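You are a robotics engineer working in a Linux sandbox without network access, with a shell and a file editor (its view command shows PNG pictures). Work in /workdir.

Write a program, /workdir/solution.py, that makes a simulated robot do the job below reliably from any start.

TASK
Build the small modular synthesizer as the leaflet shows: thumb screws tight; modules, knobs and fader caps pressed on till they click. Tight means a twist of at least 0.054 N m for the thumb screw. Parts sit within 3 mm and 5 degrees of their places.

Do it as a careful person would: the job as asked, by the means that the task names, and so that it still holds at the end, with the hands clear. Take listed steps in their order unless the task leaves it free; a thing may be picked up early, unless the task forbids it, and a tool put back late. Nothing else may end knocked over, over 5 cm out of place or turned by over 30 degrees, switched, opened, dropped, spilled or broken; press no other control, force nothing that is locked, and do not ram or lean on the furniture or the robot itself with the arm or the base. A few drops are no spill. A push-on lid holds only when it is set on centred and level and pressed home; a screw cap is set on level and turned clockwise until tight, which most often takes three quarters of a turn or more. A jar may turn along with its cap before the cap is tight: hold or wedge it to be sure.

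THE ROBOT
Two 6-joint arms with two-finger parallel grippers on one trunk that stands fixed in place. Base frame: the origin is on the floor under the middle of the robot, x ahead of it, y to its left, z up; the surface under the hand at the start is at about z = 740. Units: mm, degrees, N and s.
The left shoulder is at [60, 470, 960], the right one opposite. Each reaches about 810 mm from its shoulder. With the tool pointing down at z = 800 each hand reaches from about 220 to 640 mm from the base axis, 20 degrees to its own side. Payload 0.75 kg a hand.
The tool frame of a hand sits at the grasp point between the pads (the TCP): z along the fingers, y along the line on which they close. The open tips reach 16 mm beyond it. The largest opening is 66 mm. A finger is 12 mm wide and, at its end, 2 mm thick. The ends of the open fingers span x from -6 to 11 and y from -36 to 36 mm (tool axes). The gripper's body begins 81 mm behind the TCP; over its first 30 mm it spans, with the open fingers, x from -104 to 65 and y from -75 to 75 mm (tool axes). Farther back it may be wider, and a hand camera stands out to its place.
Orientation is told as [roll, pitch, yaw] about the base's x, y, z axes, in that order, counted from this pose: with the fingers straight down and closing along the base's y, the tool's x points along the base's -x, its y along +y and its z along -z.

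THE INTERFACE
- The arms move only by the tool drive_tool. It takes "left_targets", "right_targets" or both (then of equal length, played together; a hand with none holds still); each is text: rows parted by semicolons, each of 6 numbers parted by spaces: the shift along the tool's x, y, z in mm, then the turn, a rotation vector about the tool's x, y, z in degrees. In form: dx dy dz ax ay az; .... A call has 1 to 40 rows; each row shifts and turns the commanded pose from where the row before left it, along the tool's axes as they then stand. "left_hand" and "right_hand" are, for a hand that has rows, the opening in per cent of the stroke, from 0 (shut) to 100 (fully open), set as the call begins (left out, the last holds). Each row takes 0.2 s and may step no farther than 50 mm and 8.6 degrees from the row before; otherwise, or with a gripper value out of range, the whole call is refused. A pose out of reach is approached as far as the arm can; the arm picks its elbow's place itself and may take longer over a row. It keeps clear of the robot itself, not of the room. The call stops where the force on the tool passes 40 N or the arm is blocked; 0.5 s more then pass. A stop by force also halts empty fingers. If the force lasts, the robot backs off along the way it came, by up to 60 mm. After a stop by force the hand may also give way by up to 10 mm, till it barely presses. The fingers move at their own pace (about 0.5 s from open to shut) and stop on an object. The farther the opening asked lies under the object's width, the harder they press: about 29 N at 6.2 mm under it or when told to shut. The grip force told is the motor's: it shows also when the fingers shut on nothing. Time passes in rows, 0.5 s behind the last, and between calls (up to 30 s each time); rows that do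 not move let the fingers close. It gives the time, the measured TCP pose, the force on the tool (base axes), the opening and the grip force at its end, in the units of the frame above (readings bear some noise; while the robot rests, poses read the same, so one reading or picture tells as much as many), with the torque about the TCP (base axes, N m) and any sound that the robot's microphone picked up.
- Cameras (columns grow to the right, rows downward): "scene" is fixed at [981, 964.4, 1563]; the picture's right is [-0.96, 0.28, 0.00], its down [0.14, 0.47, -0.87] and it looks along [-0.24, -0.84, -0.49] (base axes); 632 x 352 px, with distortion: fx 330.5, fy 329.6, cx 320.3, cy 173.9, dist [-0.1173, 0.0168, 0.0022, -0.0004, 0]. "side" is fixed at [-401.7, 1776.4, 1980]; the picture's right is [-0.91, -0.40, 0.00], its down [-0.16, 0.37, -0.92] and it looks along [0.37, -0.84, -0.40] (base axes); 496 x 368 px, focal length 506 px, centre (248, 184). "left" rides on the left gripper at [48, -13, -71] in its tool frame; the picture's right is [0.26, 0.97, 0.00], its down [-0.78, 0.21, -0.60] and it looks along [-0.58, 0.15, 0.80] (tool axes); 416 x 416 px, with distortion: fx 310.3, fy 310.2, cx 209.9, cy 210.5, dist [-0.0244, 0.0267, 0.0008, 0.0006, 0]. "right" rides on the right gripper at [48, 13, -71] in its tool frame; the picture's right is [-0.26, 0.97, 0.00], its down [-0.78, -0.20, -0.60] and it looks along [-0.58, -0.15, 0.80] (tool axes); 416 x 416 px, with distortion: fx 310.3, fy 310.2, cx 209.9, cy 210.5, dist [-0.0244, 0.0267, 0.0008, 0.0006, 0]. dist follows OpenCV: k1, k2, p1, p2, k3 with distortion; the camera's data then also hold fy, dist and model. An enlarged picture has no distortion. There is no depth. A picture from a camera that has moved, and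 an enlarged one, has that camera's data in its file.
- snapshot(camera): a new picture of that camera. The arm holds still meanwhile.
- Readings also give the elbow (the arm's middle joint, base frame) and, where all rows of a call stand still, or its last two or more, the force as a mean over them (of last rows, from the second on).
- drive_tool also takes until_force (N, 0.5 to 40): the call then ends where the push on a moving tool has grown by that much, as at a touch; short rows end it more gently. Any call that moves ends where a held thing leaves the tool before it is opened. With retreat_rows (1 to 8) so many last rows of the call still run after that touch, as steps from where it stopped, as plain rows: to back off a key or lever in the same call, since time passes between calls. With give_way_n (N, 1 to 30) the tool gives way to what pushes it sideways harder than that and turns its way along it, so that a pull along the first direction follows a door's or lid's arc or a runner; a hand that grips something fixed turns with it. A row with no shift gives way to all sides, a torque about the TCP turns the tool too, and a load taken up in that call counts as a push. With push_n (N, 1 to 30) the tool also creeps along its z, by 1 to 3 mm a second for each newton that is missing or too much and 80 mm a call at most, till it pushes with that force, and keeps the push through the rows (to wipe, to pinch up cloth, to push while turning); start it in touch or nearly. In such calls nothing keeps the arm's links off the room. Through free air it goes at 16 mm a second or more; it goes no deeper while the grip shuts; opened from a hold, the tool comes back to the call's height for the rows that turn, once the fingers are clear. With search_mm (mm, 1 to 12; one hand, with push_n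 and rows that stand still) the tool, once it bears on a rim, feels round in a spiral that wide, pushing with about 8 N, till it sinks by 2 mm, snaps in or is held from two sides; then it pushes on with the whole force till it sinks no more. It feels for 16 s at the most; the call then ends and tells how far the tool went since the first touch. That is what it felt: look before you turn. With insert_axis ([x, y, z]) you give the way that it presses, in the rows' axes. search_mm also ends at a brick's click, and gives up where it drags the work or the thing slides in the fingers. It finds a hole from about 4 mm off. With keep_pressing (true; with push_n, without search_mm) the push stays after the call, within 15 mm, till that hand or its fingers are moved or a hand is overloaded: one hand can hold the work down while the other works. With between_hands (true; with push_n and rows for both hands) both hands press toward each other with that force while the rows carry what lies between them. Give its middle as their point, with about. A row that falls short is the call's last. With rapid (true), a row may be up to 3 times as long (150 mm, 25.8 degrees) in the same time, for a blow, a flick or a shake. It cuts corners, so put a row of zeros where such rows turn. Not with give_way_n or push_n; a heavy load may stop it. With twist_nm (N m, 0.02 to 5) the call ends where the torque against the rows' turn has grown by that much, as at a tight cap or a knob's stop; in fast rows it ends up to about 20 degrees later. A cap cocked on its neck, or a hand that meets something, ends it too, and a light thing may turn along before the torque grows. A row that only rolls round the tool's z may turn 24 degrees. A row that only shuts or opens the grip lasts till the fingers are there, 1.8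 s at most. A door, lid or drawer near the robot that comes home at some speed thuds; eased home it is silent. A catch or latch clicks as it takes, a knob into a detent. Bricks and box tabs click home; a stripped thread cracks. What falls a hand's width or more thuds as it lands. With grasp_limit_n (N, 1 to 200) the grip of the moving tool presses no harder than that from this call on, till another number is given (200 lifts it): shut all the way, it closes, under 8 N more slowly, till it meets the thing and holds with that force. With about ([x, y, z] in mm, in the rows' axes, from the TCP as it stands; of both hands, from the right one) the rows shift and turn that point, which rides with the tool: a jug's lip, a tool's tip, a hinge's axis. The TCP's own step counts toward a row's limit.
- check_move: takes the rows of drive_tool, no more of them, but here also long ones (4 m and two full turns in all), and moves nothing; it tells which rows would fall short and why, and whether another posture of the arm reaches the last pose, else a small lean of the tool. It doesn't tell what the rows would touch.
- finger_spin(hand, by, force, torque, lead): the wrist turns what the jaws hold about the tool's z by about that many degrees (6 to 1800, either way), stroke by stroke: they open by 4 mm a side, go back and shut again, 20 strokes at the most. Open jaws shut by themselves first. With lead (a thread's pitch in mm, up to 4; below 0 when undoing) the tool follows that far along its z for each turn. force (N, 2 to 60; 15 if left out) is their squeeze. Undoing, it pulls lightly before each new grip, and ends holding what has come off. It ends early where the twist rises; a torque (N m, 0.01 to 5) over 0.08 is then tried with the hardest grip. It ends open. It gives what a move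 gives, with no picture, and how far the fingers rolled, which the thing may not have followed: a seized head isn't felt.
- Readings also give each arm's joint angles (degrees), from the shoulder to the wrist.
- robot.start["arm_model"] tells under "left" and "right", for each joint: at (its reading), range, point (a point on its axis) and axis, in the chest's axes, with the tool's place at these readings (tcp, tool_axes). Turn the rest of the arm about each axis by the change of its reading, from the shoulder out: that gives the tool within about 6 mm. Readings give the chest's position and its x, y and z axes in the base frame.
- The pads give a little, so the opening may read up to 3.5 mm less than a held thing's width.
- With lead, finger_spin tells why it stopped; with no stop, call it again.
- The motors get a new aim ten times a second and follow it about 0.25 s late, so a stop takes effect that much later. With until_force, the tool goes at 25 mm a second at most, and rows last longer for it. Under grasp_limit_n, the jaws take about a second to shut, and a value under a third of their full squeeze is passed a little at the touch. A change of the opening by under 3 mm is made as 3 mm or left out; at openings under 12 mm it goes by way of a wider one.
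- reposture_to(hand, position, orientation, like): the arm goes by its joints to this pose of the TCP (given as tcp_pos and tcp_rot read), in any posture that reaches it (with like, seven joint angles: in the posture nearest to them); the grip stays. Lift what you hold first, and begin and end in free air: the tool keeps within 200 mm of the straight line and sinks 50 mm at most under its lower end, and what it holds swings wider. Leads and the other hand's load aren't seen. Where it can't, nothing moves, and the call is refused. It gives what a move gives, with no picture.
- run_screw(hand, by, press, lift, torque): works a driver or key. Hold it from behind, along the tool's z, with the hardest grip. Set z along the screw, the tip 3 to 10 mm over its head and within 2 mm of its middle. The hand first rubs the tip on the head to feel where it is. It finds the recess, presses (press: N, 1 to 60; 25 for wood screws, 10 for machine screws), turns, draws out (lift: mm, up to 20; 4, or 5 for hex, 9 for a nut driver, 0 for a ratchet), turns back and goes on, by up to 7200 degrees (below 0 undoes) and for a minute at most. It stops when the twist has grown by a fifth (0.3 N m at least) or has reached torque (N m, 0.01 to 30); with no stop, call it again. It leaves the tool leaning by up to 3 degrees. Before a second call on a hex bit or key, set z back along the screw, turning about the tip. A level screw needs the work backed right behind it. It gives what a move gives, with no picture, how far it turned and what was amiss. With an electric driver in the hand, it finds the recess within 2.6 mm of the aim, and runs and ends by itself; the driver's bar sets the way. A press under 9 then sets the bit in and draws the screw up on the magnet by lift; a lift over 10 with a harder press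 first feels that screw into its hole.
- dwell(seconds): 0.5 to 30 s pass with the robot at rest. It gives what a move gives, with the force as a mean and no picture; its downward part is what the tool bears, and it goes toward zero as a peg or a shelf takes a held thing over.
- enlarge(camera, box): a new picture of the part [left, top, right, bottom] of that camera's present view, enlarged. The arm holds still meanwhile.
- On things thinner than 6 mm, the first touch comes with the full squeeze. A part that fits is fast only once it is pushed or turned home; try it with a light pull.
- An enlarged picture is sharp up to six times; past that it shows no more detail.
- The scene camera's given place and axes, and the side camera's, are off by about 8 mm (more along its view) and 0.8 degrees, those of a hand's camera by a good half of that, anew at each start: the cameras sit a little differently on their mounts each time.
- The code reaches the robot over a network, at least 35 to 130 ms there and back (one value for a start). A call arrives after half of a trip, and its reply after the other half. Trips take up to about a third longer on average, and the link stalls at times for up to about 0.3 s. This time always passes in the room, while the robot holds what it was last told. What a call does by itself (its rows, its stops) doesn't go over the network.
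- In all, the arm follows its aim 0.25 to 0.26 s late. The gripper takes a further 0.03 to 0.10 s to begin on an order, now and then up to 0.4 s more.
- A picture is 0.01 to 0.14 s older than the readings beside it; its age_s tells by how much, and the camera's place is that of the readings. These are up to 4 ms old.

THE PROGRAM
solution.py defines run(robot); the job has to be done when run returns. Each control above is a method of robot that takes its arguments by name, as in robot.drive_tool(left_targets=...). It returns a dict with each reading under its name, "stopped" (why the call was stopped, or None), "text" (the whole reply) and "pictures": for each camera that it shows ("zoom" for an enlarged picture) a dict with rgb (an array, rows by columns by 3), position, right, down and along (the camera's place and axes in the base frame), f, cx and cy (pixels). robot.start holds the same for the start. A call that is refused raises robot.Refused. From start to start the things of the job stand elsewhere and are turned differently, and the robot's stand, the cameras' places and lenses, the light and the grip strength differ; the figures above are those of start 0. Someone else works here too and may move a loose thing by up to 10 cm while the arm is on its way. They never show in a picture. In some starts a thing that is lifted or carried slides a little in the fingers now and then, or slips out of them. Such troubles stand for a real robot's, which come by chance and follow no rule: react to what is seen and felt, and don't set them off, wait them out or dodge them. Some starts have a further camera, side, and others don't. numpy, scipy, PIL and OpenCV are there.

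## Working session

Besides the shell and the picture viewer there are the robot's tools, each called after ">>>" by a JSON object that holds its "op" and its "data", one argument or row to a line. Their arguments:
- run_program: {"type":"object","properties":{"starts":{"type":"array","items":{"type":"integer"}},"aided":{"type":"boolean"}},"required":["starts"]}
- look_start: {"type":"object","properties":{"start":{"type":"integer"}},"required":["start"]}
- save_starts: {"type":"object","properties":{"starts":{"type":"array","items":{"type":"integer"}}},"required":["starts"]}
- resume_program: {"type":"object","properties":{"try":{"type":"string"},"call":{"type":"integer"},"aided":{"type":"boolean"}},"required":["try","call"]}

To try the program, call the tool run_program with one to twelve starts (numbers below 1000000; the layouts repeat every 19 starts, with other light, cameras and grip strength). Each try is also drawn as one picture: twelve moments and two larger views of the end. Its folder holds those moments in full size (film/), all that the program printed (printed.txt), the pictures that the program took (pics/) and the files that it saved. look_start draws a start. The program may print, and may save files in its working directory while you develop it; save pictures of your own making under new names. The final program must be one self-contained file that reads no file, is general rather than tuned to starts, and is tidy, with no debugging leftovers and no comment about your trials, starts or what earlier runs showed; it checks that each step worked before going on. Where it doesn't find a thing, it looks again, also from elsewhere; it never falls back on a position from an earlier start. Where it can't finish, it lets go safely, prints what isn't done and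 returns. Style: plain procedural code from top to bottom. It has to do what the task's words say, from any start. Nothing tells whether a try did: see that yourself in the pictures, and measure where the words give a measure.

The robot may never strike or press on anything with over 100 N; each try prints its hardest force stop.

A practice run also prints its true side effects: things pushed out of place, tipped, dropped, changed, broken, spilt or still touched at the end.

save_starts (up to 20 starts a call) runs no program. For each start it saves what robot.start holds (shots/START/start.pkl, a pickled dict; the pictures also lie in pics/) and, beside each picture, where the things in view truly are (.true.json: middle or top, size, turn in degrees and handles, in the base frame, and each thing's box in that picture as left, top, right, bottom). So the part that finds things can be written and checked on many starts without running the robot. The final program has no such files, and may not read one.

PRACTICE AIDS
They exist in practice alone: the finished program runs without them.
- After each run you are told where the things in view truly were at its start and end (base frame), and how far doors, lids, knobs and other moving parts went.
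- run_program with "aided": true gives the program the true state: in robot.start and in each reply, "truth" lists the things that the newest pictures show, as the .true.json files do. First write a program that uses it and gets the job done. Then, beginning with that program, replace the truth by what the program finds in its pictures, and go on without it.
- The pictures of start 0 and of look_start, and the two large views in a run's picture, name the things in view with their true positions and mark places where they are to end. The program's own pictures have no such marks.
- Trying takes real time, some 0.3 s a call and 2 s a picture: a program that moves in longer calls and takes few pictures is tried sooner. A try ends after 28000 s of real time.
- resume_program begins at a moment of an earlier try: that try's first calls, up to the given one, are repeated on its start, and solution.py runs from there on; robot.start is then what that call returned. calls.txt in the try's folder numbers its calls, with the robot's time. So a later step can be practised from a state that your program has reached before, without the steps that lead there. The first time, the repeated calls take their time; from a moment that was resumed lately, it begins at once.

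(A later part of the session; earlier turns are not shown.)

>>> {"op": "run_program", "data": {
  "starts": [203,204,205,206,207,208,209,210,211,212,213,214]
}}

```text
start 203: the program ran to its end; ended at 2588 s after 1791 calls; force stops 0; side effects: none; picture: runs/050_start203/film.png
truly, at the start (base frame, mm): small synthesizer case middle [419.0, -81.0, 762.0], turned -90.0 degrees; walnut cheek middle [488.0, -355.0, 772.0], turned 0.0 degrees; walnut cheek middle [635.0, -302.0, 763.0], turned -178.0 degrees; oscillator module middle [376.0, 241.0, 773.0], turned 9.0 degrees; filter module middle [507.0, 262.0, 773.0], turned 9.0 degrees; envelope module middle [630.0, 339.0, 759.0], turned -142.0 degrees; mixer module middle [308.0, 230.0, 773.0], turned 9.0 degrees; output module middle [444.0, 252.0, 773.0], turned 9.0 degrees; thumb screw middle [455.0, -363.0, 755.0], turned 80.0 degrees; thumb screw middle [454.0, -285.0, 755.0], turned 68.0 degrees; thumb screw middle [404.0, -360.0, 755.0], turned -168.0 degrees; thumb screw middle [425.0, -391.0, 763.0], turned -90.0 degrees; thumb screw middle [406.0, -430.0, 756.0], turned -8.0 degrees; red topped knob middle [315.0, -330.0, 757.0], turned -90.0 degrees; red topped knob middle [370.0, -380.0, 757.0], turned -90.0 degrees; blue topped knob middle [365.0, -482.0, 748.0], turned 166.0 degrees
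truly, at the end (base frame, mm): small synthesizer case middle [419.0, -85.0, 762.0], turned -88.0 degrees; walnut cheek middle [424.0, -226.0, 771.0], turned -88.0 degrees; walnut cheek middle [414.0, 55.0, 771.0], turned 92.0 degrees; oscillator module middle [415.0, 12.0, 783.0], turned -88.0 degrees; filter module middle [417.0, -42.0, 783.0], turned -88.0 degrees; envelope module middle [419.0, -90.0, 783.0], turned -87.0 degrees; mixer module middle [421.0, -139.0, 783.0], turned -87.0 degrees; output module middle [423.0, -188.0, 783.0], turned -87.0 degrees; thumb screw middle [362.0, -93.0, 788.0], turned 160.0 degrees; thumb screw middle [360.0, -44.0, 788.0], turned -141.0 degrees; thumb screw middle [364.0, -141.0, 788.0], turned 70.0 degrees; thumb screw middle [358.0, 10.0, 788.0], turned -36.0 degrees; thumb screw middle [366.0, -190.0, 788.0], turned -50.0 degrees; red topped knob middle [435.0, 13.0, 797.0], turned 145.0 degrees; red topped knob middle [401.0, 11.0, 797.0], turned -53.0 degrees; blue topped knob middle [403.0, -42.0, 797.0], turned 85.0 degrees
Mishap: the screw couldn't be grasped where it lay
Mishap: the screw couldn't be grasped where it lay
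Mishap: the screw couldn't be grasped where it lay
The synthesizer is built.

start 204: the program ran to its end; ended at 2189 s after 1629 calls; force stops 0; side effects: none; picture: runs/050_start204/film.png
truly, at the start (base frame, mm): small synthesizer case middle [399.0, -8.0, 762.0], turned -116.0 degrees; walnut cheek middle [438.0, -305.0, 772.0], turned 0.0 degrees; walnut cheek middle [556.0, -353.0, 769.0], turned -128.0 degrees; oscillator module middle [327.0, 267.0, 773.0], turned 6.0 degrees; filter module middle [459.0, 281.0, 773.0], turned 6.0 degrees; envelope module middle [597.0, 352.0, 759.0], turned 147.0 degrees; mixer module middle [258.0, 259.0, 773.0], turned 6.0 degrees; output module middle [395.0, 274.0, 773.0], turned 6.0 degrees; thumb screw middle [404.0, -271.0, 755.0], turned -110.0 degrees; thumb screw middle [375.0, -269.0, 763.0], turned -90.0 degrees; thumb screw middle [403.0, -223.0, 755.0], turned -19.0 degrees; thumb screw middle [346.0, -237.0, 755.0], turned -102.0 degrees; thumb screw middle [375.0, -377.0, 763.0], turned -90.0 degrees; red topped knob middle [265.0, -280.0, 757.0], turned -90.0 degrees; red topped knob middle [320.0, -330.0, 757.0], turned -90.0 degrees; blue topped knob middle [245.0, -398.0, 757.0], turned -57.0 degrees
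truly, at the end (base frame, mm): small synthesizer case middle [399.0, -12.0, 762.0], turned -114.0 degrees; walnut cheek middle [341.0, -140.0, 771.0], turned 66.0 degrees; walnut cheek middle [456.0, 116.0, 771.0], turned -114.0 degrees; oscillator module middle [438.0, 77.0, 783.0], turned -114.0 degrees; filter module middle [416.0, 28.0, 783.0], turned -114.0 degrees; envelope module middle [397.0, -16.0, 783.0], turned -114.0 degrees; mixer module middle [377.0, -61.0, 783.0], turned -114.0 degrees; output module middle [357.0, -106.0, 783.0], turned -114.0 degrees; thumb screw middle [305.0, -82.0, 788.0], turned 74.0 degrees; thumb screw middle [386.0, 101.0, 788.0], turned -113.0 degrees; thumb screw middle [325.0, -38.0, 788.0], turned -88.0 degrees; thumb screw middle [345.0, 7.0, 788.0], turned -177.0 degrees; thumb screw middle [364.0, 51.0, 788.0], turned -13.0 degrees; red topped knob middle [457.0, 69.0, 797.0], turned 103.0 degrees; red topped knob middle [426.0, 83.0, 797.0], turned 93.0 degrees; blue topped knob middle [404.0, 34.0, 797.0], turned 13.0 degrees
The synthesizer is built.

start 205: the program ran to its end; ended at 2270 s after 1671 calls; force stops 0; side effects: none; picture: runs/050_start205/film.png
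truly, at the start (base frame, mm): small synthesizer case middle [542.0, -68.0, 762.0], turned -103.0 degrees; walnut cheek middle [538.0, -355.0, 772.0], turned 0.0 degrees; walnut cheek middle [668.0, -433.0, 763.0], turned -149.0 degrees; oscillator module middle [430.0, 187.0, 773.0], turned -2.0 degrees; filter module middle [563.0, 183.0, 773.0], turned -2.0 degrees; envelope module middle [627.0, 181.0, 773.0], turned -2.0 degrees; mixer module middle [361.0, 189.0, 773.0], turned -2.0 degrees; output module middle [499.0, 185.0, 773.0], turned -2.0 degrees; thumb screw middle [475.0, -283.0, 763.0], turned -90.0 degrees; thumb screw middle [475.0, -319.0, 763.0], turned -90.0 degrees; thumb screw middle [501.0, -309.0, 756.0], turned -157.0 degrees; thumb screw middle [503.0, -398.0, 756.0], turned -159.0 degrees; thumb screw middle [502.0, -348.0, 756.0], turned 24.0 degrees; red topped knob middle [365.0, -330.0, 757.0], turned -90.0 degrees; red topped knob middle [438.0, -370.0, 757.0], turned -41.0 degrees; blue topped knob middle [365.0, -430.0, 757.0], turned -90.0 degrees
truly, at the end (base frame, mm): small synthesizer case middle [538.0, -69.0, 762.0], turned -103.0 degrees; walnut cheek middle [506.0, -206.0, 771.0], turned -103.0 degrees; walnut cheek middle [570.0, 68.0, 771.0], turned 77.0 degrees; oscillator module middle [560.0, 26.0, 783.0], turned -103.0 degrees; filter module middle [548.0, -26.0, 783.0], turned -103.0 degrees; envelope module middle [537.0, -74.0, 783.0], turned -103.0 degrees; mixer module middle [526.0, -121.0, 783.0], turned -104.0 degrees; output module middle [514.0, -169.0, 783.0], turned -103.0 degrees; thumb screw middle [505.0, 39.0, 788.0], turned -67.0 degrees; thumb screw middle [492.0, -13.0, 788.0], turned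 111.0 degrees; thumb screw middle [481.0, -61.0, 788.0], turned -142.0 degrees; thumb screw middle [459.0, -156.0, 788.0], turned -84.0 degrees; thumb screw middle [470.0, -108.0, 788.0], turned -27.0 degrees; red topped knob middle [580.0, 22.0, 797.0], turned 3.0 degrees; red topped knob middle [547.0, 29.0, 797.0], turned 94.0 degrees; blue topped knob middle [534.0, -23.0, 797.0], turned -8.0 degrees
The synthesizer is built.

start 206: the program ran to its end; ended at 2448 s after 1618 calls; force stops 0; side effects: none; picture: runs/050_start206/film.png
truly, at the start (base frame, mm): small synthesizer case middle [498.0, -10.0, 762.0], turned -97.0 degrees; walnut cheek middle [488.0, -305.0, 772.0], turned 0.0 degrees; walnut cheek middle [652.0, -310.0, 763.0], turned -162.0 degrees; oscillator module middle [384.0, 270.0, 773.0], turned 4.0 degrees; filter module middle [516.0, 279.0, 773.0], turned 4.0 degrees; envelope module middle [580.0, 284.0, 773.0], turned 4.0 degrees; mixer module middle [315.0, 265.0, 773.0], turned 4.0 degrees; output module middle [453.0, 275.0, 773.0], turned 4.0 degrees; thumb screw middle [449.0, -230.0, 756.0], turned -173.0 degrees; thumb screw middle [425.0, -269.0, 763.0], turned -90.0 degrees; thumb screw middle [459.0, -344.0, 756.0], turned -70.0 degrees; thumb screw middle [425.0, -341.0, 763.0], turned -90.0 degrees; thumb screw middle [450.0, -387.0, 756.0], turned 129.0 degrees; red topped knob middle [315.0, -280.0, 757.0], turned -90.0 degrees; red topped knob middle [370.0, -330.0, 757.0], turned -90.0 degrees; blue topped knob middle [360.0, -419.0, 748.0], turned 132.0 degrees
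truly, at the end (base frame, mm): small synthesizer case middle [495.0, -10.0, 762.0], turned -98.0 degrees; walnut cheek middle [477.0, -149.0, 771.0], turned 82.0 degrees; walnut cheek middle [514.0, 129.0, 771.0], turned -98.0 degrees; oscillator module middle [508.0, 87.0, 783.0], turned -97.0 degrees; filter module middle [501.0, 34.0, 783.0], turned -97.0 degrees; envelope module middle [495.0, -15.0, 783.0], turned -98.0 degrees; mixer module middle [488.0, -63.0, 783.0], turned -97.0 degrees; output module middle [482.0, -112.0, 783.0], turned -97.0 degrees; thumb screw middle [438.0, -7.0, 788.0], turned -179.0 degrees; thumb screw middle [452.0, 94.0, 788.0], turned -91.0 degrees; thumb screw middle [432.0, -56.0, 788.0], turned 92.0 degrees; thumb screw middle [445.0, 41.0, 788.0], turned 51.0 degrees; thumb screw middle [425.0, -104.0, 788.0], turned -119.0 degrees; red topped knob middle [528.0, 84.0, 797.0], turned -166.0 degrees; red topped knob middle [494.0, 89.0, 797.0], turned 120.0 degrees; blue topped knob middle [487.0, 35.0, 797.0], turned -25.0 degrees
The synthesizer is built.

start 207: the program ran to its end; ended at 2561 s after 1939 calls; force stops 0; side effects: none; picture: runs/050_start207/film.png
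truly, at the start (base frame, mm): small synthesizer case middle [420.0, -11.0, 762.0], turned -97.0 degrees; walnut cheek middle [438.0, -305.0, 772.0], turned 0.0 degrees; walnut cheek middle [571.0, -286.0, 748.0], turned -9.0 degrees; oscillator module middle [329.0, 279.0, 773.0], turned 15.0 degrees; filter module middle [457.0, 314.0, 773.0], turned 15.0 degrees; envelope module middle [519.0, 330.0, 773.0], turned 15.0 degrees; mixer module middle [262.0, 261.0, 773.0], turned 15.0 degrees; output module middle [395.0, 297.0, 773.0], turned 15.0 degrees; thumb screw middle [353.0, -222.0, 755.0], turned 35.0 degrees; thumb screw middle [403.0, -383.0, 755.0], turned 61.0 degrees; thumb screw middle [398.0, -300.0, 755.0], turned 42.0 degrees; thumb screw middle [348.0, -361.0, 755.0], turned 149.0 degrees; thumb screw middle [400.0, -243.0, 755.0], turned 136.0 degrees; red topped knob middle [316.0, -318.0, 757.0], turned -8.0 degrees; yellow topped knob middle [320.0, -380.0, 757.0], turned -90.0 degrees; green fader cap middle [429.0, -421.0, 748.0], turned -95.0 degrees
truly, at the end (base frame, mm): small synthesizer case middle [417.0, -17.0, 762.0], turned -94.0 degrees; walnut cheek middle [406.0, -157.0, 771.0], turned 86.0 degrees; walnut cheek middle [427.0, 122.0, 771.0], turned 86.0 degrees; oscillator module middle [424.0, 80.0, 783.0], turned -94.0 degrees; filter module middle [420.0, 26.0, 783.0], turned -94.0 degrees; envelope module middle [416.0, -22.0, 783.0], turned -94.0 degrees; mixer module middle [413.0, -71.0, 783.0], turned -93.0 degrees; output module middle [409.0, -120.0, 783.0], turned -94.0 degrees; thumb screw middle [367.0, 84.0, 788.0], turned -135.0 degrees; thumb screw middle [360.0, -18.0, 788.0], turned 63.0 degrees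; thumb screw middle [356.0, -67.0, 788.0], turned 65.0 degrees; thumb screw middle [363.0, 31.0, 788.0], turned 142.0 degrees; red topped knob middle [410.0, 81.0, 797.0], turned 11.0 degrees; red topped knob middle [444.0, 79.0, 797.0], turned -150.0 degrees; blue topped knob middle [406.0, 27.0, 797.0], turned -102.0 degrees; blue topped knob middle [440.0, 25.0, 797.0], turned 166.0 degrees
Mishap: the grasp of the cheek failed
The synthesizer is built.

start 208: the program ran to its end; ended at 2380 s after 1744 calls; force stops 0; side effects: none; picture: runs/050_start208/film.png
truly, at the start (base frame, mm): small synthesizer case middle [468.0, 84.0, 762.0], turned -71.0 degrees; walnut cheek middle [488.0, -205.0, 772.0], turned 0.0 degrees; walnut cheek middle [548.0, -272.0, 772.0], turned -179.0 degrees; oscillator module middle [389.0, 340.0, 773.0], turned 0.0 degrees; filter module middle [522.0, 339.0, 773.0], turned 0.0 degrees; envelope module middle [648.0, 358.0, 764.0], turned 90.0 degrees; mixer module middle [320.0, 340.0, 773.0], turned 0.0 degrees; output module middle [458.0, 339.0, 773.0], turned 0.0 degrees; thumb screw middle [425.0, -133.0, 763.0], turned -90.0 degrees; thumb screw middle [456.0, -125.0, 755.0], turned -46.0 degrees; thumb screw middle [425.0, -205.0, 763.0], turned -90.0 degrees; thumb screw middle [425.0, -241.0, 763.0], turned -90.0 degrees; thumb screw middle [425.0, -277.0, 763.0], turned -90.0 degrees; red topped knob middle [315.0, -180.0, 757.0], turned -90.0 degrees; red topped knob middle [392.0, -207.0, 757.0], turned -83.0 degrees; blue topped knob middle [324.0, -322.0, 748.0], turned 3.0 degrees
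truly, at the end (base frame, mm): small synthesizer case middle [463.0, 84.0, 762.0], turned -71.0 degrees; walnut cheek middle [509.0, -48.0, 771.0], turned -71.0 degrees; walnut cheek middle [417.0, 217.0, 771.0], turned -71.0 degrees; oscillator module middle [430.0, 177.0, 783.0], turned -71.0 degrees; filter module middle [448.0, 126.0, 783.0], turned -71.0 degrees; envelope module middle [464.0, 80.0, 783.0], turned -70.0 degrees; mixer module middle [480.0, 34.0, 783.0], turned -71.0 degrees; output module middle [497.0, -12.0, 783.0], turned -71.0 degrees; thumb screw middle [394.0, 107.0, 788.0], turned -75.0 degrees; thumb screw middle [410.0, 61.0, 788.0], turned -46.0 degrees; thumb screw middle [427.0, 15.0, 788.0], turned 28.0 degrees; red topped knob middle [449.0, 183.0, 797.0], turned 113.0 degrees; red topped knob middle [417.0, 172.0, 797.0], turned 162.0 degrees; blue topped knob middle [435.0, 121.0, 797.0], turned 11.0 degrees; blue topped knob middle [467.0, 132.0, 797.0], turned -155.0 degrees; yellow topped knob middle [483.0, 86.0, 797.0], turned 40.0 degrees
The synthesizer is built.

start 209: the program ran to its end; ended at 2400 s after 1765 calls; force stops 0; side effects: none; picture: runs/050_start209/film.png
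truly, at the start (base frame, mm): small synthesizer case middle [456.0, 41.0, 762.0], turned -92.0 degrees; walnut cheek middle [438.0, -255.0, 772.0], turned 0.0 degrees; walnut cheek middle [498.0, -255.0, 772.0], turned 0.0 degrees; oscillator module middle [329.0, 330.0, 773.0], turned 0.0 degrees; filter module middle [462.0, 330.0, 773.0], turned 0.0 degrees; envelope module middle [526.0, 330.0, 773.0], turned 0.0 degrees; mixer module middle [260.0, 330.0, 773.0], turned 0.0 degrees; output module middle [398.0, 330.0, 773.0], turned 0.0 degrees; thumb screw middle [408.0, -211.0, 755.0], turned 62.0 degrees; thumb screw middle [352.0, -325.0, 755.0], turned 138.0 degrees; thumb screw middle [375.0, -255.0, 763.0], turned -90.0 degrees; thumb screw middle [375.0, -291.0, 763.0], turned -90.0 degrees; thumb screw middle [406.0, -294.0, 755.0], turned 37.0 degrees; red topped knob middle [320.0, -280.0, 757.0], turned -90.0 degrees; blue topped knob middle [339.0, -368.0, 748.0], turned 80.0 degrees; blue topped knob middle [320.0, -180.0, 757.0], turned -90.0 degrees
truly, at the end (base frame, mm): small synthesizer case middle [451.0, 39.0, 762.0], turned -92.0 degrees; walnut cheek middle [447.0, -101.0, 771.0], turned -92.0 degrees; walnut cheek middle [456.0, 180.0, 771.0], turned 88.0 degrees; oscillator module middle [454.0, 137.0, 783.0], turned -92.0 degrees; filter module middle [452.0, 83.0, 783.0], turned -91.0 degrees; envelope module middle [451.0, 34.0, 783.0], turned -92.0 degrees; mixer module middle [449.0, -15.0, 783.0], turned -92.0 degrees; output module middle [448.0, -63.0, 783.0], turned -93.0 degrees; thumb screw middle [394.0, 36.0, 788.0], turned -84.0 degrees; thumb screw middle [391.0, -61.0, 788.0], turned 65.0 degrees; thumb screw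 middle [397.0, 139.0, 788.0], turned -128.0 degrees; thumb screw middle [395.0, 85.0, 788.0], turned -79.0 degrees; thumb screw middle [392.0, -13.0, 788.0], turned 96.0 degrees; red topped knob middle [474.0, 136.0, 797.0], turned 156.0 degrees; red topped knob middle [440.0, 137.0, 797.0], turned -161.0 degrees; blue topped knob middle [438.0, 83.0, 797.0], turned -128.0 degrees
The synthesizer is built.

start 210: the program ran to its end; ended at 2345 s after 1812 calls; force stops 0; side effects: none; picture: runs/050_start210/film.png
truly, at the start (base frame, mm): small synthesizer case middle [474.0, 35.0, 762.0], turned -78.0 degrees; walnut cheek middle [538.0, -255.0, 772.0], turned 0.0 degrees; walnut cheek middle [694.0, -315.0, 763.0], turned -9.0 degrees; oscillator module middle [429.0, 310.0, 773.0], turned 0.0 degrees; filter module middle [562.0, 310.0, 773.0], turned 0.0 degrees; envelope module middle [626.0, 310.0, 773.0], turned 0.0 degrees; mixer module middle [360.0, 310.0, 773.0], turned 0.0 degrees; output module middle [498.0, 310.0, 773.0], turned 0.0 degrees; thumb screw middle [511.0, -299.0, 756.0], turned 99.0 degrees; thumb screw middle [475.0, -219.0, 763.0], turned -90.0 degrees; thumb screw middle [475.0, -255.0, 763.0], turned -90.0 degrees; thumb screw middle [475.0, -291.0, 763.0], turned -90.0 degrees; thumb screw middle [509.0, -201.0, 756.0], turned -77.0 degrees; red topped knob middle [365.0, -230.0, 757.0], turned -90.0 degrees; red topped knob middle [443.0, -271.0, 757.0], turned -56.0 degrees; blue topped knob middle [589.0, -368.0, 748.0], turned 15.0 degrees
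truly, at the end (base frame, mm): small synthesizer case middle [470.0, 38.0, 762.0], turned -78.0 degrees; walnut cheek middle [500.0, -99.0, 771.0], turned -78.0 degrees; walnut cheek middle [441.0, 175.0, 771.0], turned -78.0 degrees; oscillator module middle [449.0, 133.0, 783.0], turned -78.0 degrees; filter module middle [461.0, 81.0, 783.0], turned -78.0 degrees; envelope module middle [471.0, 33.0, 783.0], turned -78.0 degrees; mixer module middle [481.0, -15.0, 783.0], turned -78.0 degrees; output module middle [491.0, -62.0, 783.0], turned -78.0 degrees; thumb screw middle [436.0, -74.0, 788.0], turned -70.0 degrees; thumb screw middle [394.0, 121.0, 788.0], turned -135.0 degrees; thumb screw middle [405.0, 69.0, 788.0], turned -140.0 degrees; thumb screw middle [415.0, 21.0, 788.0], turned -131.0 degrees; thumb screw middle [425.0, -27.0, 788.0], turned -39.0 degrees; red topped knob middle [469.0, 138.0, 797.0], turned 9.0 degrees; red topped knob middle [436.0, 130.0, 797.0], turned 61.0 degrees; blue topped knob middle [447.0, 78.0, 797.0], turned 6.0 degrees
Mishap: the white module isn't fast
The synthesizer is built.

start 211: the program ran to its end; ended at 2229 s after 1666 calls; force stops 0; side effects: none; picture: runs/050_start211/film.png
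truly, at the start (base frame, mm): small synthesizer case middle [520.0, 35.0, 762.0], turned -74.0 degrees; walnut cheek middle [538.0, -255.0, 772.0], turned 0.0 degrees; walnut cheek middle [680.0, -263.0, 768.0], turned 104.0 degrees; oscillator module middle [428.0, 328.0, 773.0], turned 1.0 degrees; filter module middle [561.0, 331.0, 773.0], turned 1.0 degrees; envelope module middle [625.0, 333.0, 773.0], turned 1.0 degrees; mixer module middle [359.0, 327.0, 773.0], turned 1.0 degrees; output module middle [497.0, 330.0, 773.0], turned 1.0 degrees; thumb screw middle [505.0, -213.0, 755.0], turned -9.0 degrees; thumb screw middle [475.0, -219.0, 763.0], turned -90.0 degrees; thumb screw middle [504.0, -248.0, 755.0], turned 55.0 degrees; thumb screw middle [475.0, -291.0, 763.0], turned -90.0 degrees; thumb screw middle [503.0, -337.0, 755.0], turned 42.0 degrees; red topped knob middle [356.0, -322.0, 757.0], turned 177.0 degrees; red topped knob middle [430.0, -284.0, 757.0], turned 43.0 degrees; blue topped knob middle [571.0, -256.0, 757.0], turned -166.0 degrees
truly, at the end (base frame, mm): small synthesizer case middle [513.0, 32.0, 762.0], turned -73.0 degrees; walnut cheek middle [553.0, -102.0, 771.0], turned 107.0 degrees; walnut cheek middle [473.0, 167.0, 771.0], turned 107.0 degrees; oscillator module middle [485.0, 126.0, 783.0], turned -73.0 degrees; filter module middle [500.0, 74.0, 783.0], turned -72.0 degrees; envelope module middle [514.0, 28.0, 783.0], turned -73.0 degrees; mixer module middle [528.0, -19.0, 783.0], turned -73.0 degrees; output module middle [542.0, -66.0, 783.0], turned -73.0 degrees; thumb screw middle [488.0, -82.0, 788.0], turned 176.0 degrees; thumb screw middle [430.0, 110.0, 788.0], turned -113.0 degrees; thumb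 screw middle [460.0, 11.0, 788.0], turned -121.0 degrees; thumb screw middle [446.0, 58.0, 788.0], turned -108.0 degrees; thumb screw middle [474.0, -36.0, 788.0], turned 158.0 degrees; red topped knob middle [471.0, 122.0, 797.0], turned -91.0 degrees; red topped knob middle [504.0, 132.0, 797.0], turned 147.0 degrees; blue topped knob middle [487.0, 70.0, 797.0], turned -32.0 degrees
Mishap: the screw doesn't go into the rack
The synthesizer is built.

start 212: the program ran to its end; ended at 2552 s after 1816 calls; force stops 0; side effects: none; picture: runs/050_start212/film.png
truly, at the start (base frame, mm): small synthesizer case middle [426.0, -7.0, 762.0], turned -100.0 degrees; walnut cheek middle [488.0, -305.0, 772.0], turned 0.0 degrees; walnut cheek middle [631.0, -373.0, 763.0], turned -26.0 degrees; oscillator module middle [377.0, 292.0, 773.0], turned 7.0 degrees; filter module middle [509.0, 308.0, 773.0], turned 7.0 degrees; envelope module middle [629.0, 380.0, 761.0], turned -11.0 degrees; mixer module middle [309.0, 283.0, 773.0], turned 7.0 degrees; output module middle [446.0, 300.0, 773.0], turned 7.0 degrees; thumb screw middle [457.0, -239.0, 756.0], turned 158.0 degrees; thumb screw middle [452.0, -315.0, 756.0], turned 55.0 degrees; thumb screw middle [457.0, -366.0, 756.0], turned 74.0 degrees; red topped knob middle [565.0, -418.0, 748.0], turned 101.0 degrees; knob board middle [430.0, -305.0, 750.0], turned -90.0 degrees; module holder middle [443.0, 300.0, 757.0], turned 7.0 degrees; yellow plug middle [721.0, -466.0, 751.0], turned 0.0 degrees; synthesizer leaflet middle [755.0, -15.0, 873.0], turned -90.0 degrees
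truly, at the end (base frame, mm): small synthesizer case middle [419.0, -7.0, 762.0], turned -100.0 degrees; walnut cheek middle [395.0, -146.0, 771.0], turned 80.0 degrees; walnut cheek middle [444.0, 131.0, 771.0], turned -100.0 degrees; oscillator module middle [436.0, 89.0, 783.0], turned -100.0 degrees; filter module middle [427.0, 36.0, 783.0], turned -100.0 degrees; envelope module middle [418.0, -12.0, 783.0], turned -99.0 degrees; mixer module middle [410.0, -60.0, 783.0], turned -99.0 degrees; output module middle [401.0, -108.0, 783.0], turned -100.0 degrees; thumb screw middle [370.0, 46.0, 788.0], turned 76.0 degrees; thumb screw middle [380.0, 99.0, 788.0], turned -105.0 degrees; thumb screw middle [362.0, -3.0, 788.0], turned -3.0 degrees; thumb screw middle [354.0, -51.0, 788.0], turned -18.0 degrees; thumb screw middle [345.0, -99.0, 788.0], turned 75.0 degrees; red topped knob middle [422.0, 91.0, 797.0], turned -118.0 degrees; red topped knob middle [456.0, 85.0, 797.0], turned 14.0 degrees; blue topped knob middle [413.0, 38.0, 797.0], turned 115.0 degrees
Mishap: the screw couldn't be grasped where it lay
The synthesizer is built.

start 213: the program ran to its end; ended at 2216 s after 1619 calls; force stops 0; side effects: none; picture: runs/050_start213/film.png
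truly, at the start (base frame, mm): small synthesizer case middle [446.0, -76.0, 762.0], turned -93.0 degrees; walnut cheek middle [438.0, -355.0, 772.0], turned 0.0 degrees; walnut cheek middle [568.0, -396.0, 763.0], turned -149.0 degrees; oscillator module middle [334.0, 240.0, 773.0], turned 8.0 degrees; filter module middle [466.0, 258.0, 773.0], turned 8.0 degrees; envelope module middle [530.0, 267.0, 773.0], turned 8.0 degrees; mixer module middle [266.0, 230.0, 773.0], turned 8.0 degrees; output module middle [403.0, 249.0, 773.0], turned 8.0 degrees; thumb screw middle [375.0, -283.0, 763.0], turned -90.0 degrees; thumb screw middle [375.0, -319.0, 763.0], turned -90.0 degrees; thumb screw middle [375.0, -355.0, 763.0], turned -90.0 degrees; thumb screw middle [375.0, -391.0, 763.0], turned -90.0 degrees; thumb screw middle [375.0, -427.0, 763.0], turned -90.0 degrees; red topped knob middle [247.0, -468.0, 748.0], turned 43.0 degrees; red topped knob middle [330.0, -384.0, 757.0], turned 152.0 degrees; blue topped knob middle [265.0, -430.0, 757.0], turned -90.0 degrees
truly, at the end (base frame, mm): small synthesizer case middle [444.0, -80.0, 762.0], turned -91.0 degrees; walnut cheek middle [441.0, -220.0, 771.0], turned 89.0 degrees; walnut cheek middle [446.0, 60.0, 771.0], turned 89.0 degrees; oscillator module middle [446.0, 18.0, 783.0], turned -90.0 degrees; filter module middle [444.0, -36.0, 783.0], turned -91.0 degrees; envelope module middle [444.0, -85.0, 783.0], turned -91.0 degrees; mixer module middle [443.0, -134.0, 783.0], turned -91.0 degrees; output module middle [442.0, -183.0, 783.0], turned -92.0 degrees; thumb screw middle [389.0, 19.0, 788.0], turned -150.0 degrees; thumb screw middle [387.0, -35.0, 788.0], turned -134.0 degrees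; thumb screw middle [387.0, -84.0, 788.0], turned -82.0 degrees; thumb screw middle [386.0, -133.0, 788.0], turned -84.0 degrees; thumb screw middle [385.0, -182.0, 788.0], turned -127.0 degrees; red topped knob middle [432.0, 18.0, 797.0], turned -23.0 degrees; red topped knob middle [466.0, 17.0, 797.0], turned 68.0 degrees; blue topped knob middle [430.0, -36.0, 797.0], turned 10.0 degrees
The synthesizer is built.

start 214: the program ran to its end; ended at 2250 s after 1607 calls; force stops 0; side effects: none; picture: runs/050_start214/film.png
truly, at the start (base frame, mm): small synthesizer case middle [451.0, 83.0, 762.0], turned -80.0 degrees; walnut cheek middle [488.0, -205.0, 772.0], turned 0.0 degrees; walnut cheek middle [630.0, -243.0, 763.0], turned -20.0 degrees; oscillator module middle [385.0, 350.0, 773.0], turned 1.0 degrees; filter module middle [518.0, 353.0, 773.0], turned 1.0 degrees; envelope module middle [642.0, 443.0, 759.0], turned 179.0 degrees; mixer module middle [316.0, 348.0, 773.0], turned 1.0 degrees; output module middle [454.0, 351.0, 773.0], turned 1.0 degrees; thumb screw middle [425.0, -133.0, 763.0], turned -90.0 degrees; thumb screw middle [425.0, -169.0, 763.0], turned -90.0 degrees; thumb screw middle [425.0, -205.0, 763.0], turned -90.0 degrees; thumb screw middle [425.0, -241.0, 763.0], turned -90.0 degrees; thumb screw middle [425.0, -277.0, 763.0], turned -90.0 degrees; red topped knob middle [370.0, -230.0, 757.0], turned -90.0 degrees; blue topped knob middle [548.0, -318.0, 748.0], turned -4.0 degrees; blue topped knob middle [370.0, -130.0, 757.0], turned -90.0 degrees
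truly, at the end (base frame, mm): small synthesizer case middle [445.0, 83.0, 762.0], turned -81.0 degrees; walnut cheek middle [468.0, -55.0, 771.0], turned 99.0 degrees; walnut cheek middle [423.0, 222.0, 771.0], turned 99.0 degrees; oscillator module middle [429.0, 180.0, 783.0], turned -81.0 degrees; filter module middle [438.0, 127.0, 783.0], turned -80.0 degrees; envelope module middle [446.0, 78.0, 783.0], turned -80.0 degrees; mixer module middle [453.0, 30.0, 783.0], turned -81.0 degrees; output module middle [461.0, -18.0, 783.0], turned -81.0 degrees; thumb screw middle [382.0, 117.0, 788.0], turned -142.0 degrees; thumb screw middle [389.0, 69.0, 788.0], turned -151.0 degrees; thumb screw middle [397.0, 21.0, 788.0], turned 49.0 degrees; red topped knob middle [449.0, 183.0, 797.0], turned 168.0 degrees; red topped knob middle [415.0, 177.0, 797.0], turned 166.0 degrees; blue topped knob middle [424.0, 124.0, 797.0], turned 116.0 degrees; blue topped knob middle [458.0, 130.0, 797.0], turned -44.0 degrees; yellow topped knob middle [465.0, 82.0, 797.0], turned 5.0 degrees
The synthesizer is built.
```

```bash
cd /workdir; cmp solution.py final_050.py && echo same; ls runs/050_start203 runs/050_start203/film; ls runs/050_start203/pics | tail -4; ls runs/050_start203/pics | wc -l; cat m.py
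```

```text
same
runs/050_start203:
calls.txt
film
film.png
pics
printed.txt
solution.py

runs/050_start203/film:
00_0s.png
01_51s.png
02_150s.png
03_240s.png
04_386s.png
05_601s.png
06_910s.png
07_1123s.png
08_1397s.png
09_1729s.png
10_2125s.png
11_2588s.png
991_zoom.json
991_zoom.png
997_zoom.json
997_zoom.png
710
#!/usr/bin/env python3
"""montage: m.py out cols size files..."""
import sys
from PIL import Image, ImageDraw
out,cols,size=sys.argv[1],int(sys.argv[2]),int(sys.argv[3]); fs=sys.argv[4:]
ims=[Image.open(f).convert('RGB') for f in fs]
h=max(int(size*i.size[1]/i.size[0]) for i in ims)
W=Image.new('RGB',(size*cols,h*((len(fs)+cols-1)//cols)))
for i,(f,im) in enumerate(zip(fs,ims)):
    im=im.resize((size,int(size*im.size[1]/im.size[0])),Image.LANCZOS); ImageDraw.Draw(im).text((2,2),'/'.join(f.split('/')[-3::2]),fill=(255,255,0))
    W.paste(im,((i%cols)*size,(i//cols)*h))
W.save(out)
```

View /workdir/runs/050_start203/film.png

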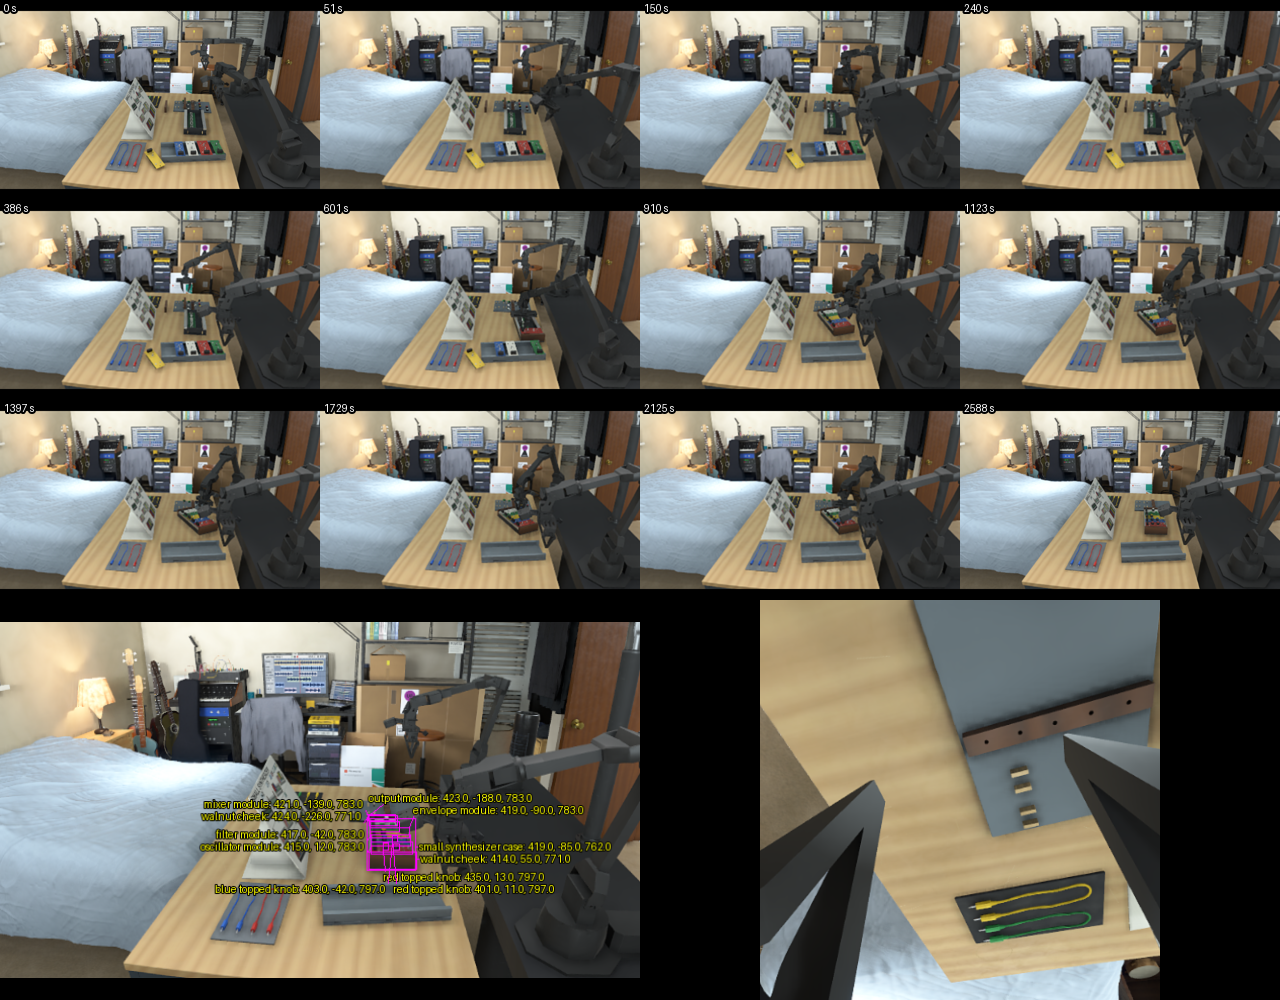

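```bash
cd /workdir && F=""; for s in $(seq 203 214); do f=$(ls runs/050_start$s/pics/*.png | sed 's/.*\///' | sort -n | tail -1); F="$F runs/050_start$s/pics/$f"; done; echo $F | tr ' ' '\n'; set -- $F; python3 m.py /tmp/a.png 3 600 $1 $2 $3 $4 $5 $6; python3 m.py /tmp/b.png 3 600 $7 $8 $9 ${10} ${11} ${12}; head -5 runs/050_start203/calls.txt | cut -c1-200; tail -3 runs/050_start203/calls.txt | cut -c1-200
```

```text
runs/050_start203/pics/1857_left.png
runs/050_start204/pics/1693_left.png
runs/050_start205/pics/1735_left.png
runs/050_start206/pics/1684_left.png
runs/050_start207/pics/2007_left.png
runs/050_start208/pics/1809_left.png
runs/050_start209/pics/1831_left.png
runs/050_start210/pics/1877_left.png
runs/050_start211/pics/1730_left.png
runs/050_start212/pics/1884_left.png
runs/050_start213/pics/1683_left.png
runs/050_start214/pics/1672_left.png
1 1.1 s dwell
2 2.3 s drive_tool
3 6.0 s drive_tool
4 6.1 s snapshot
5 7.5 s drive_tool
1789 2583.7 s drive_tool
1790 2583.8 s snapshot
1791 2587.4 s drive_tool
```

View /tmp/a.png

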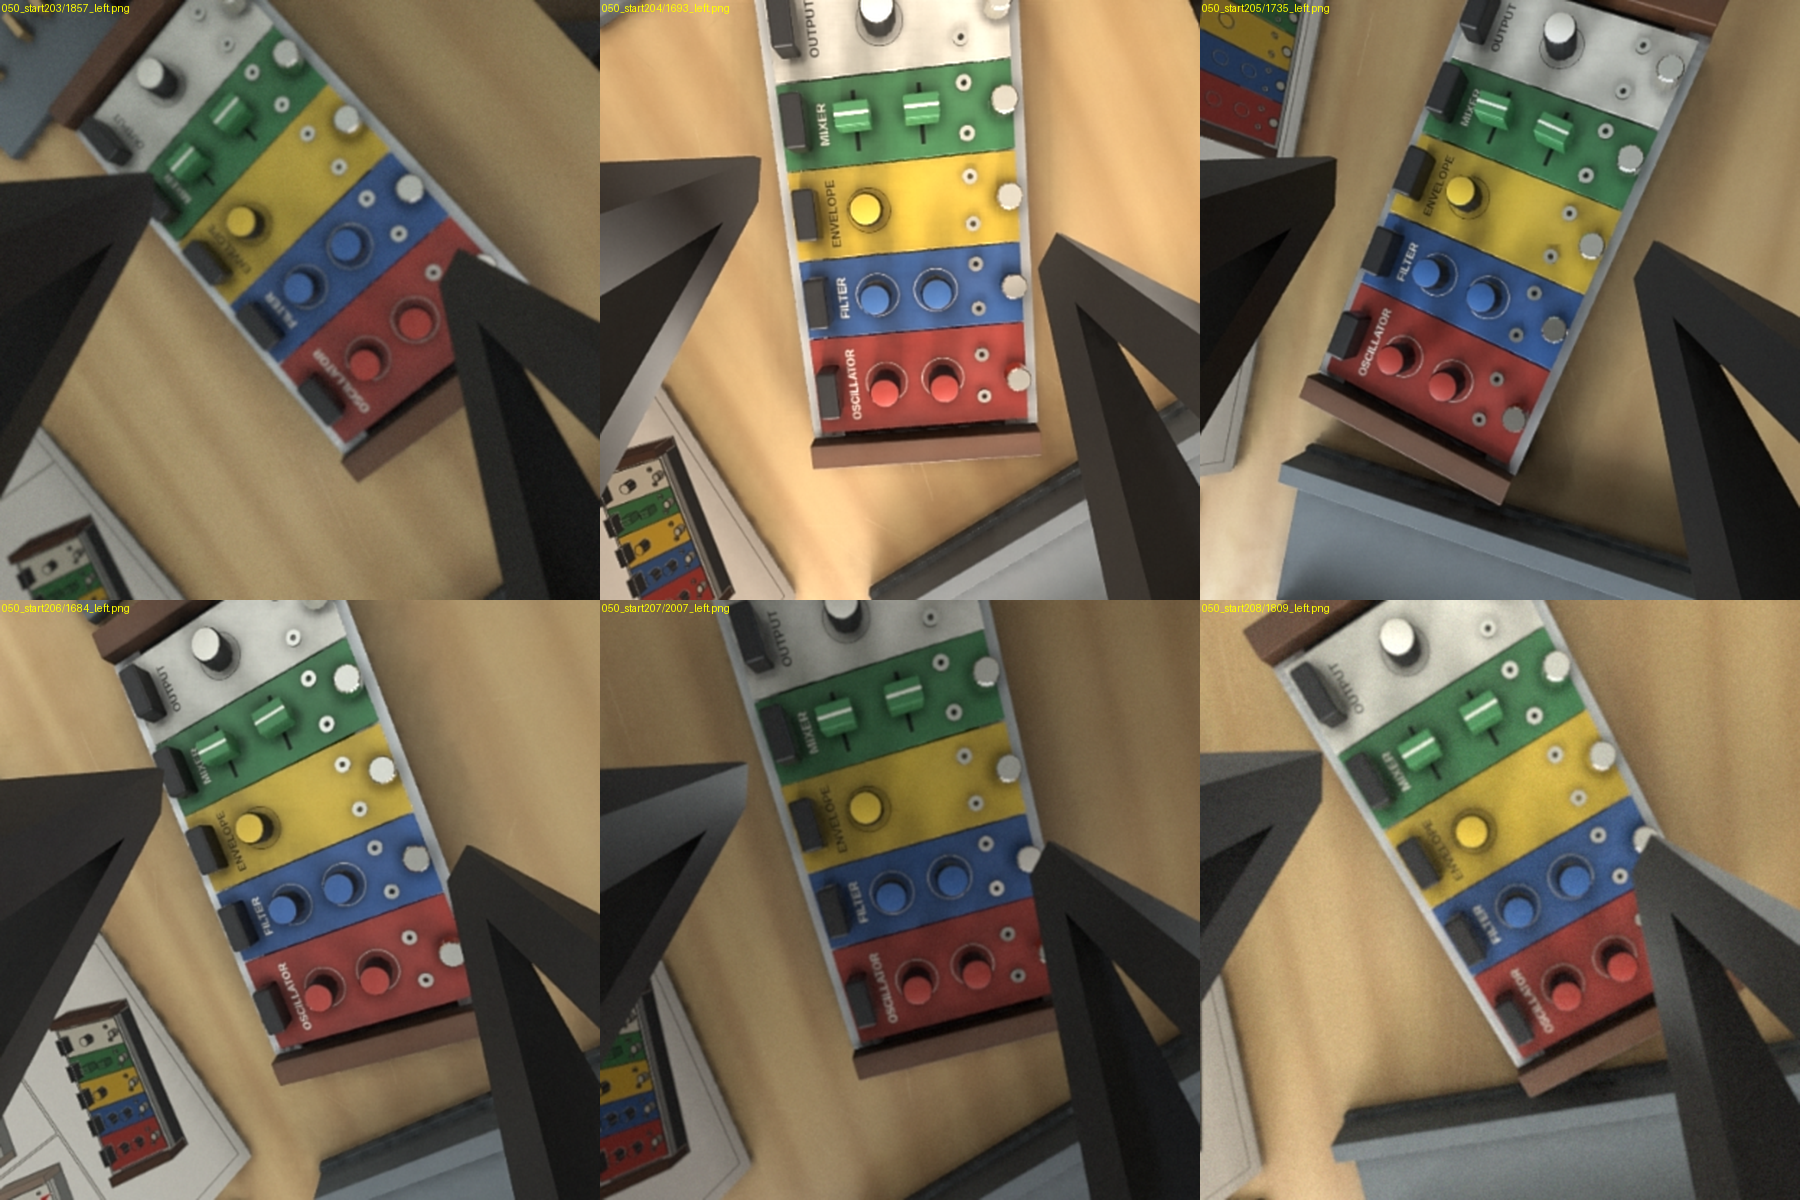

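View /tmp/b.png

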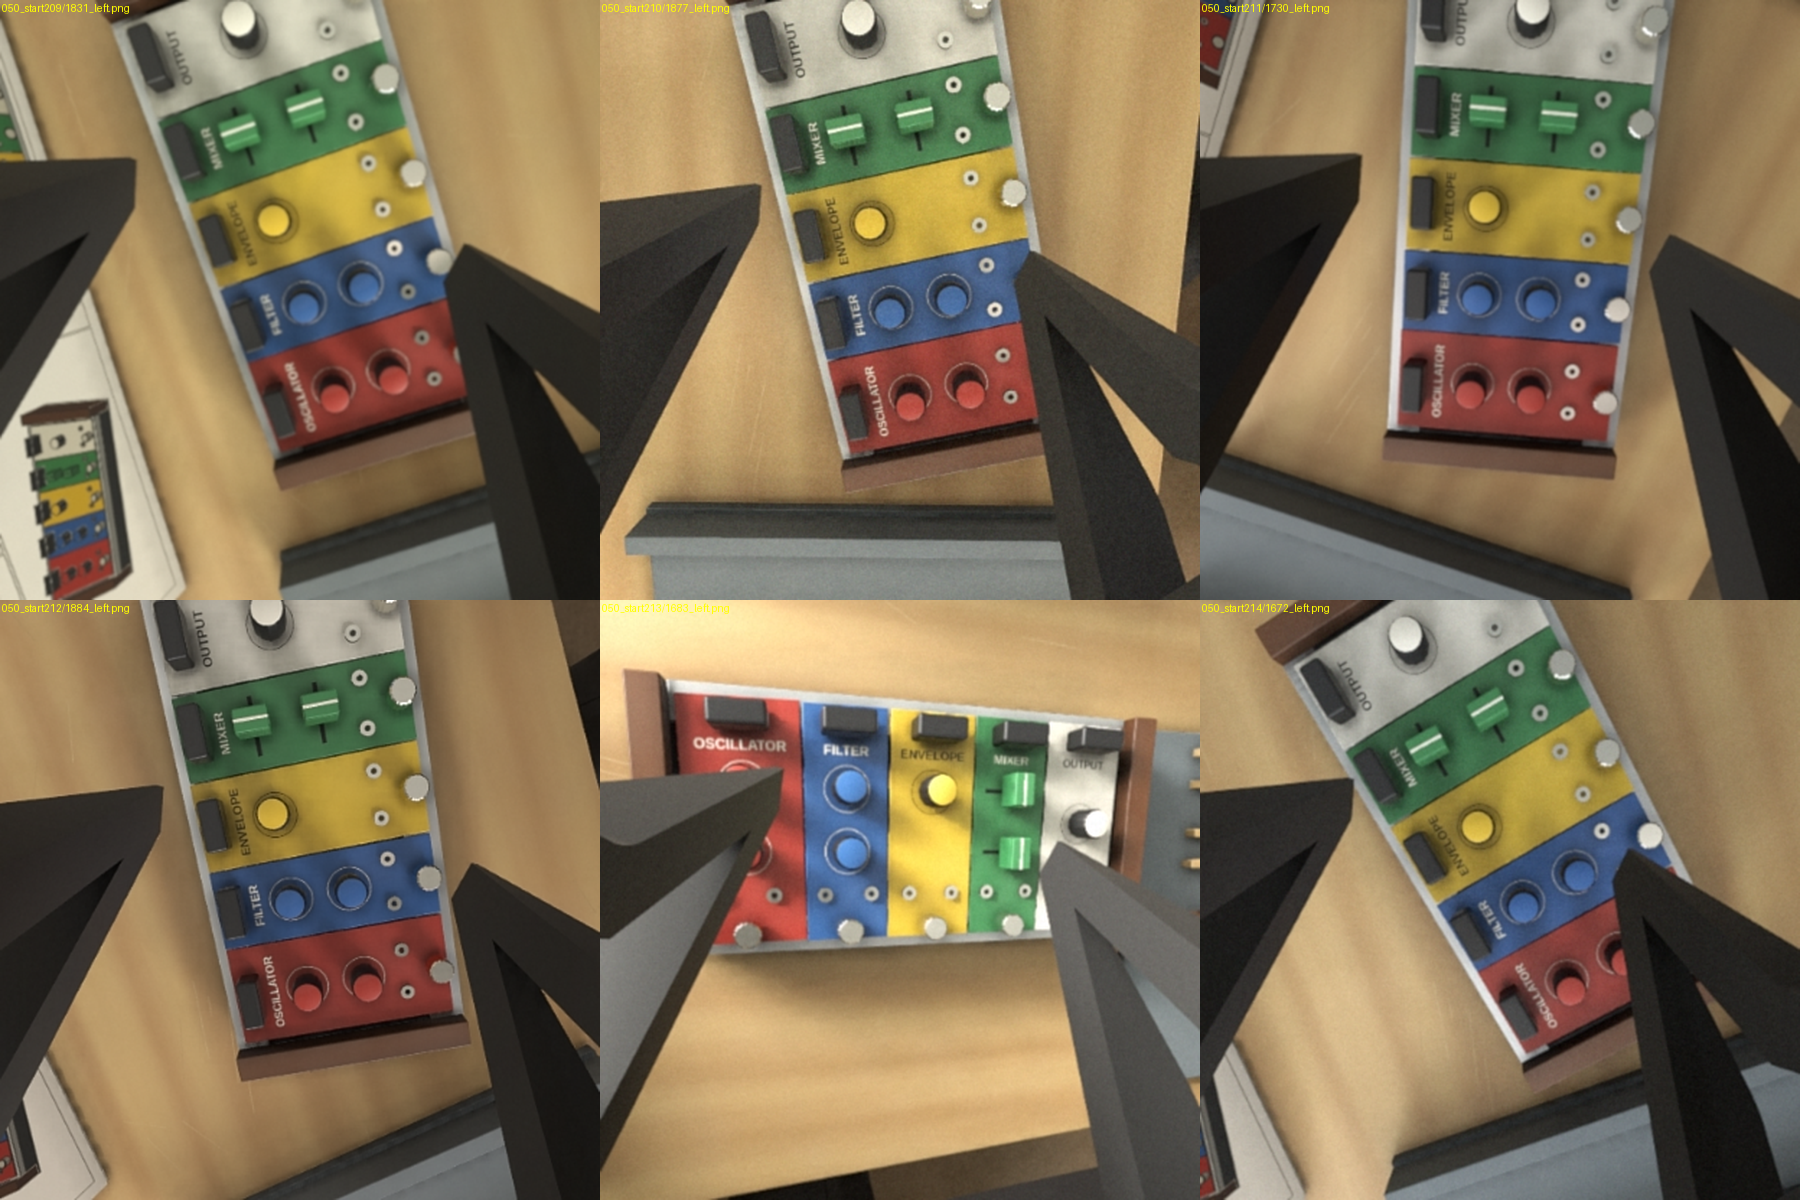

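```bash
cd /workdir && F=""; for s in 207 208 214; do for f in $(ls runs/050_start$s/pics/*.png | sed 's/.*\///' | sort -n | tail -4 | head -3) ; do F="$F runs/050_start$s/pics/$f"; done; done; python3 m.py /tmp/a.png 3 480 $F
```

```text
(no output)
```

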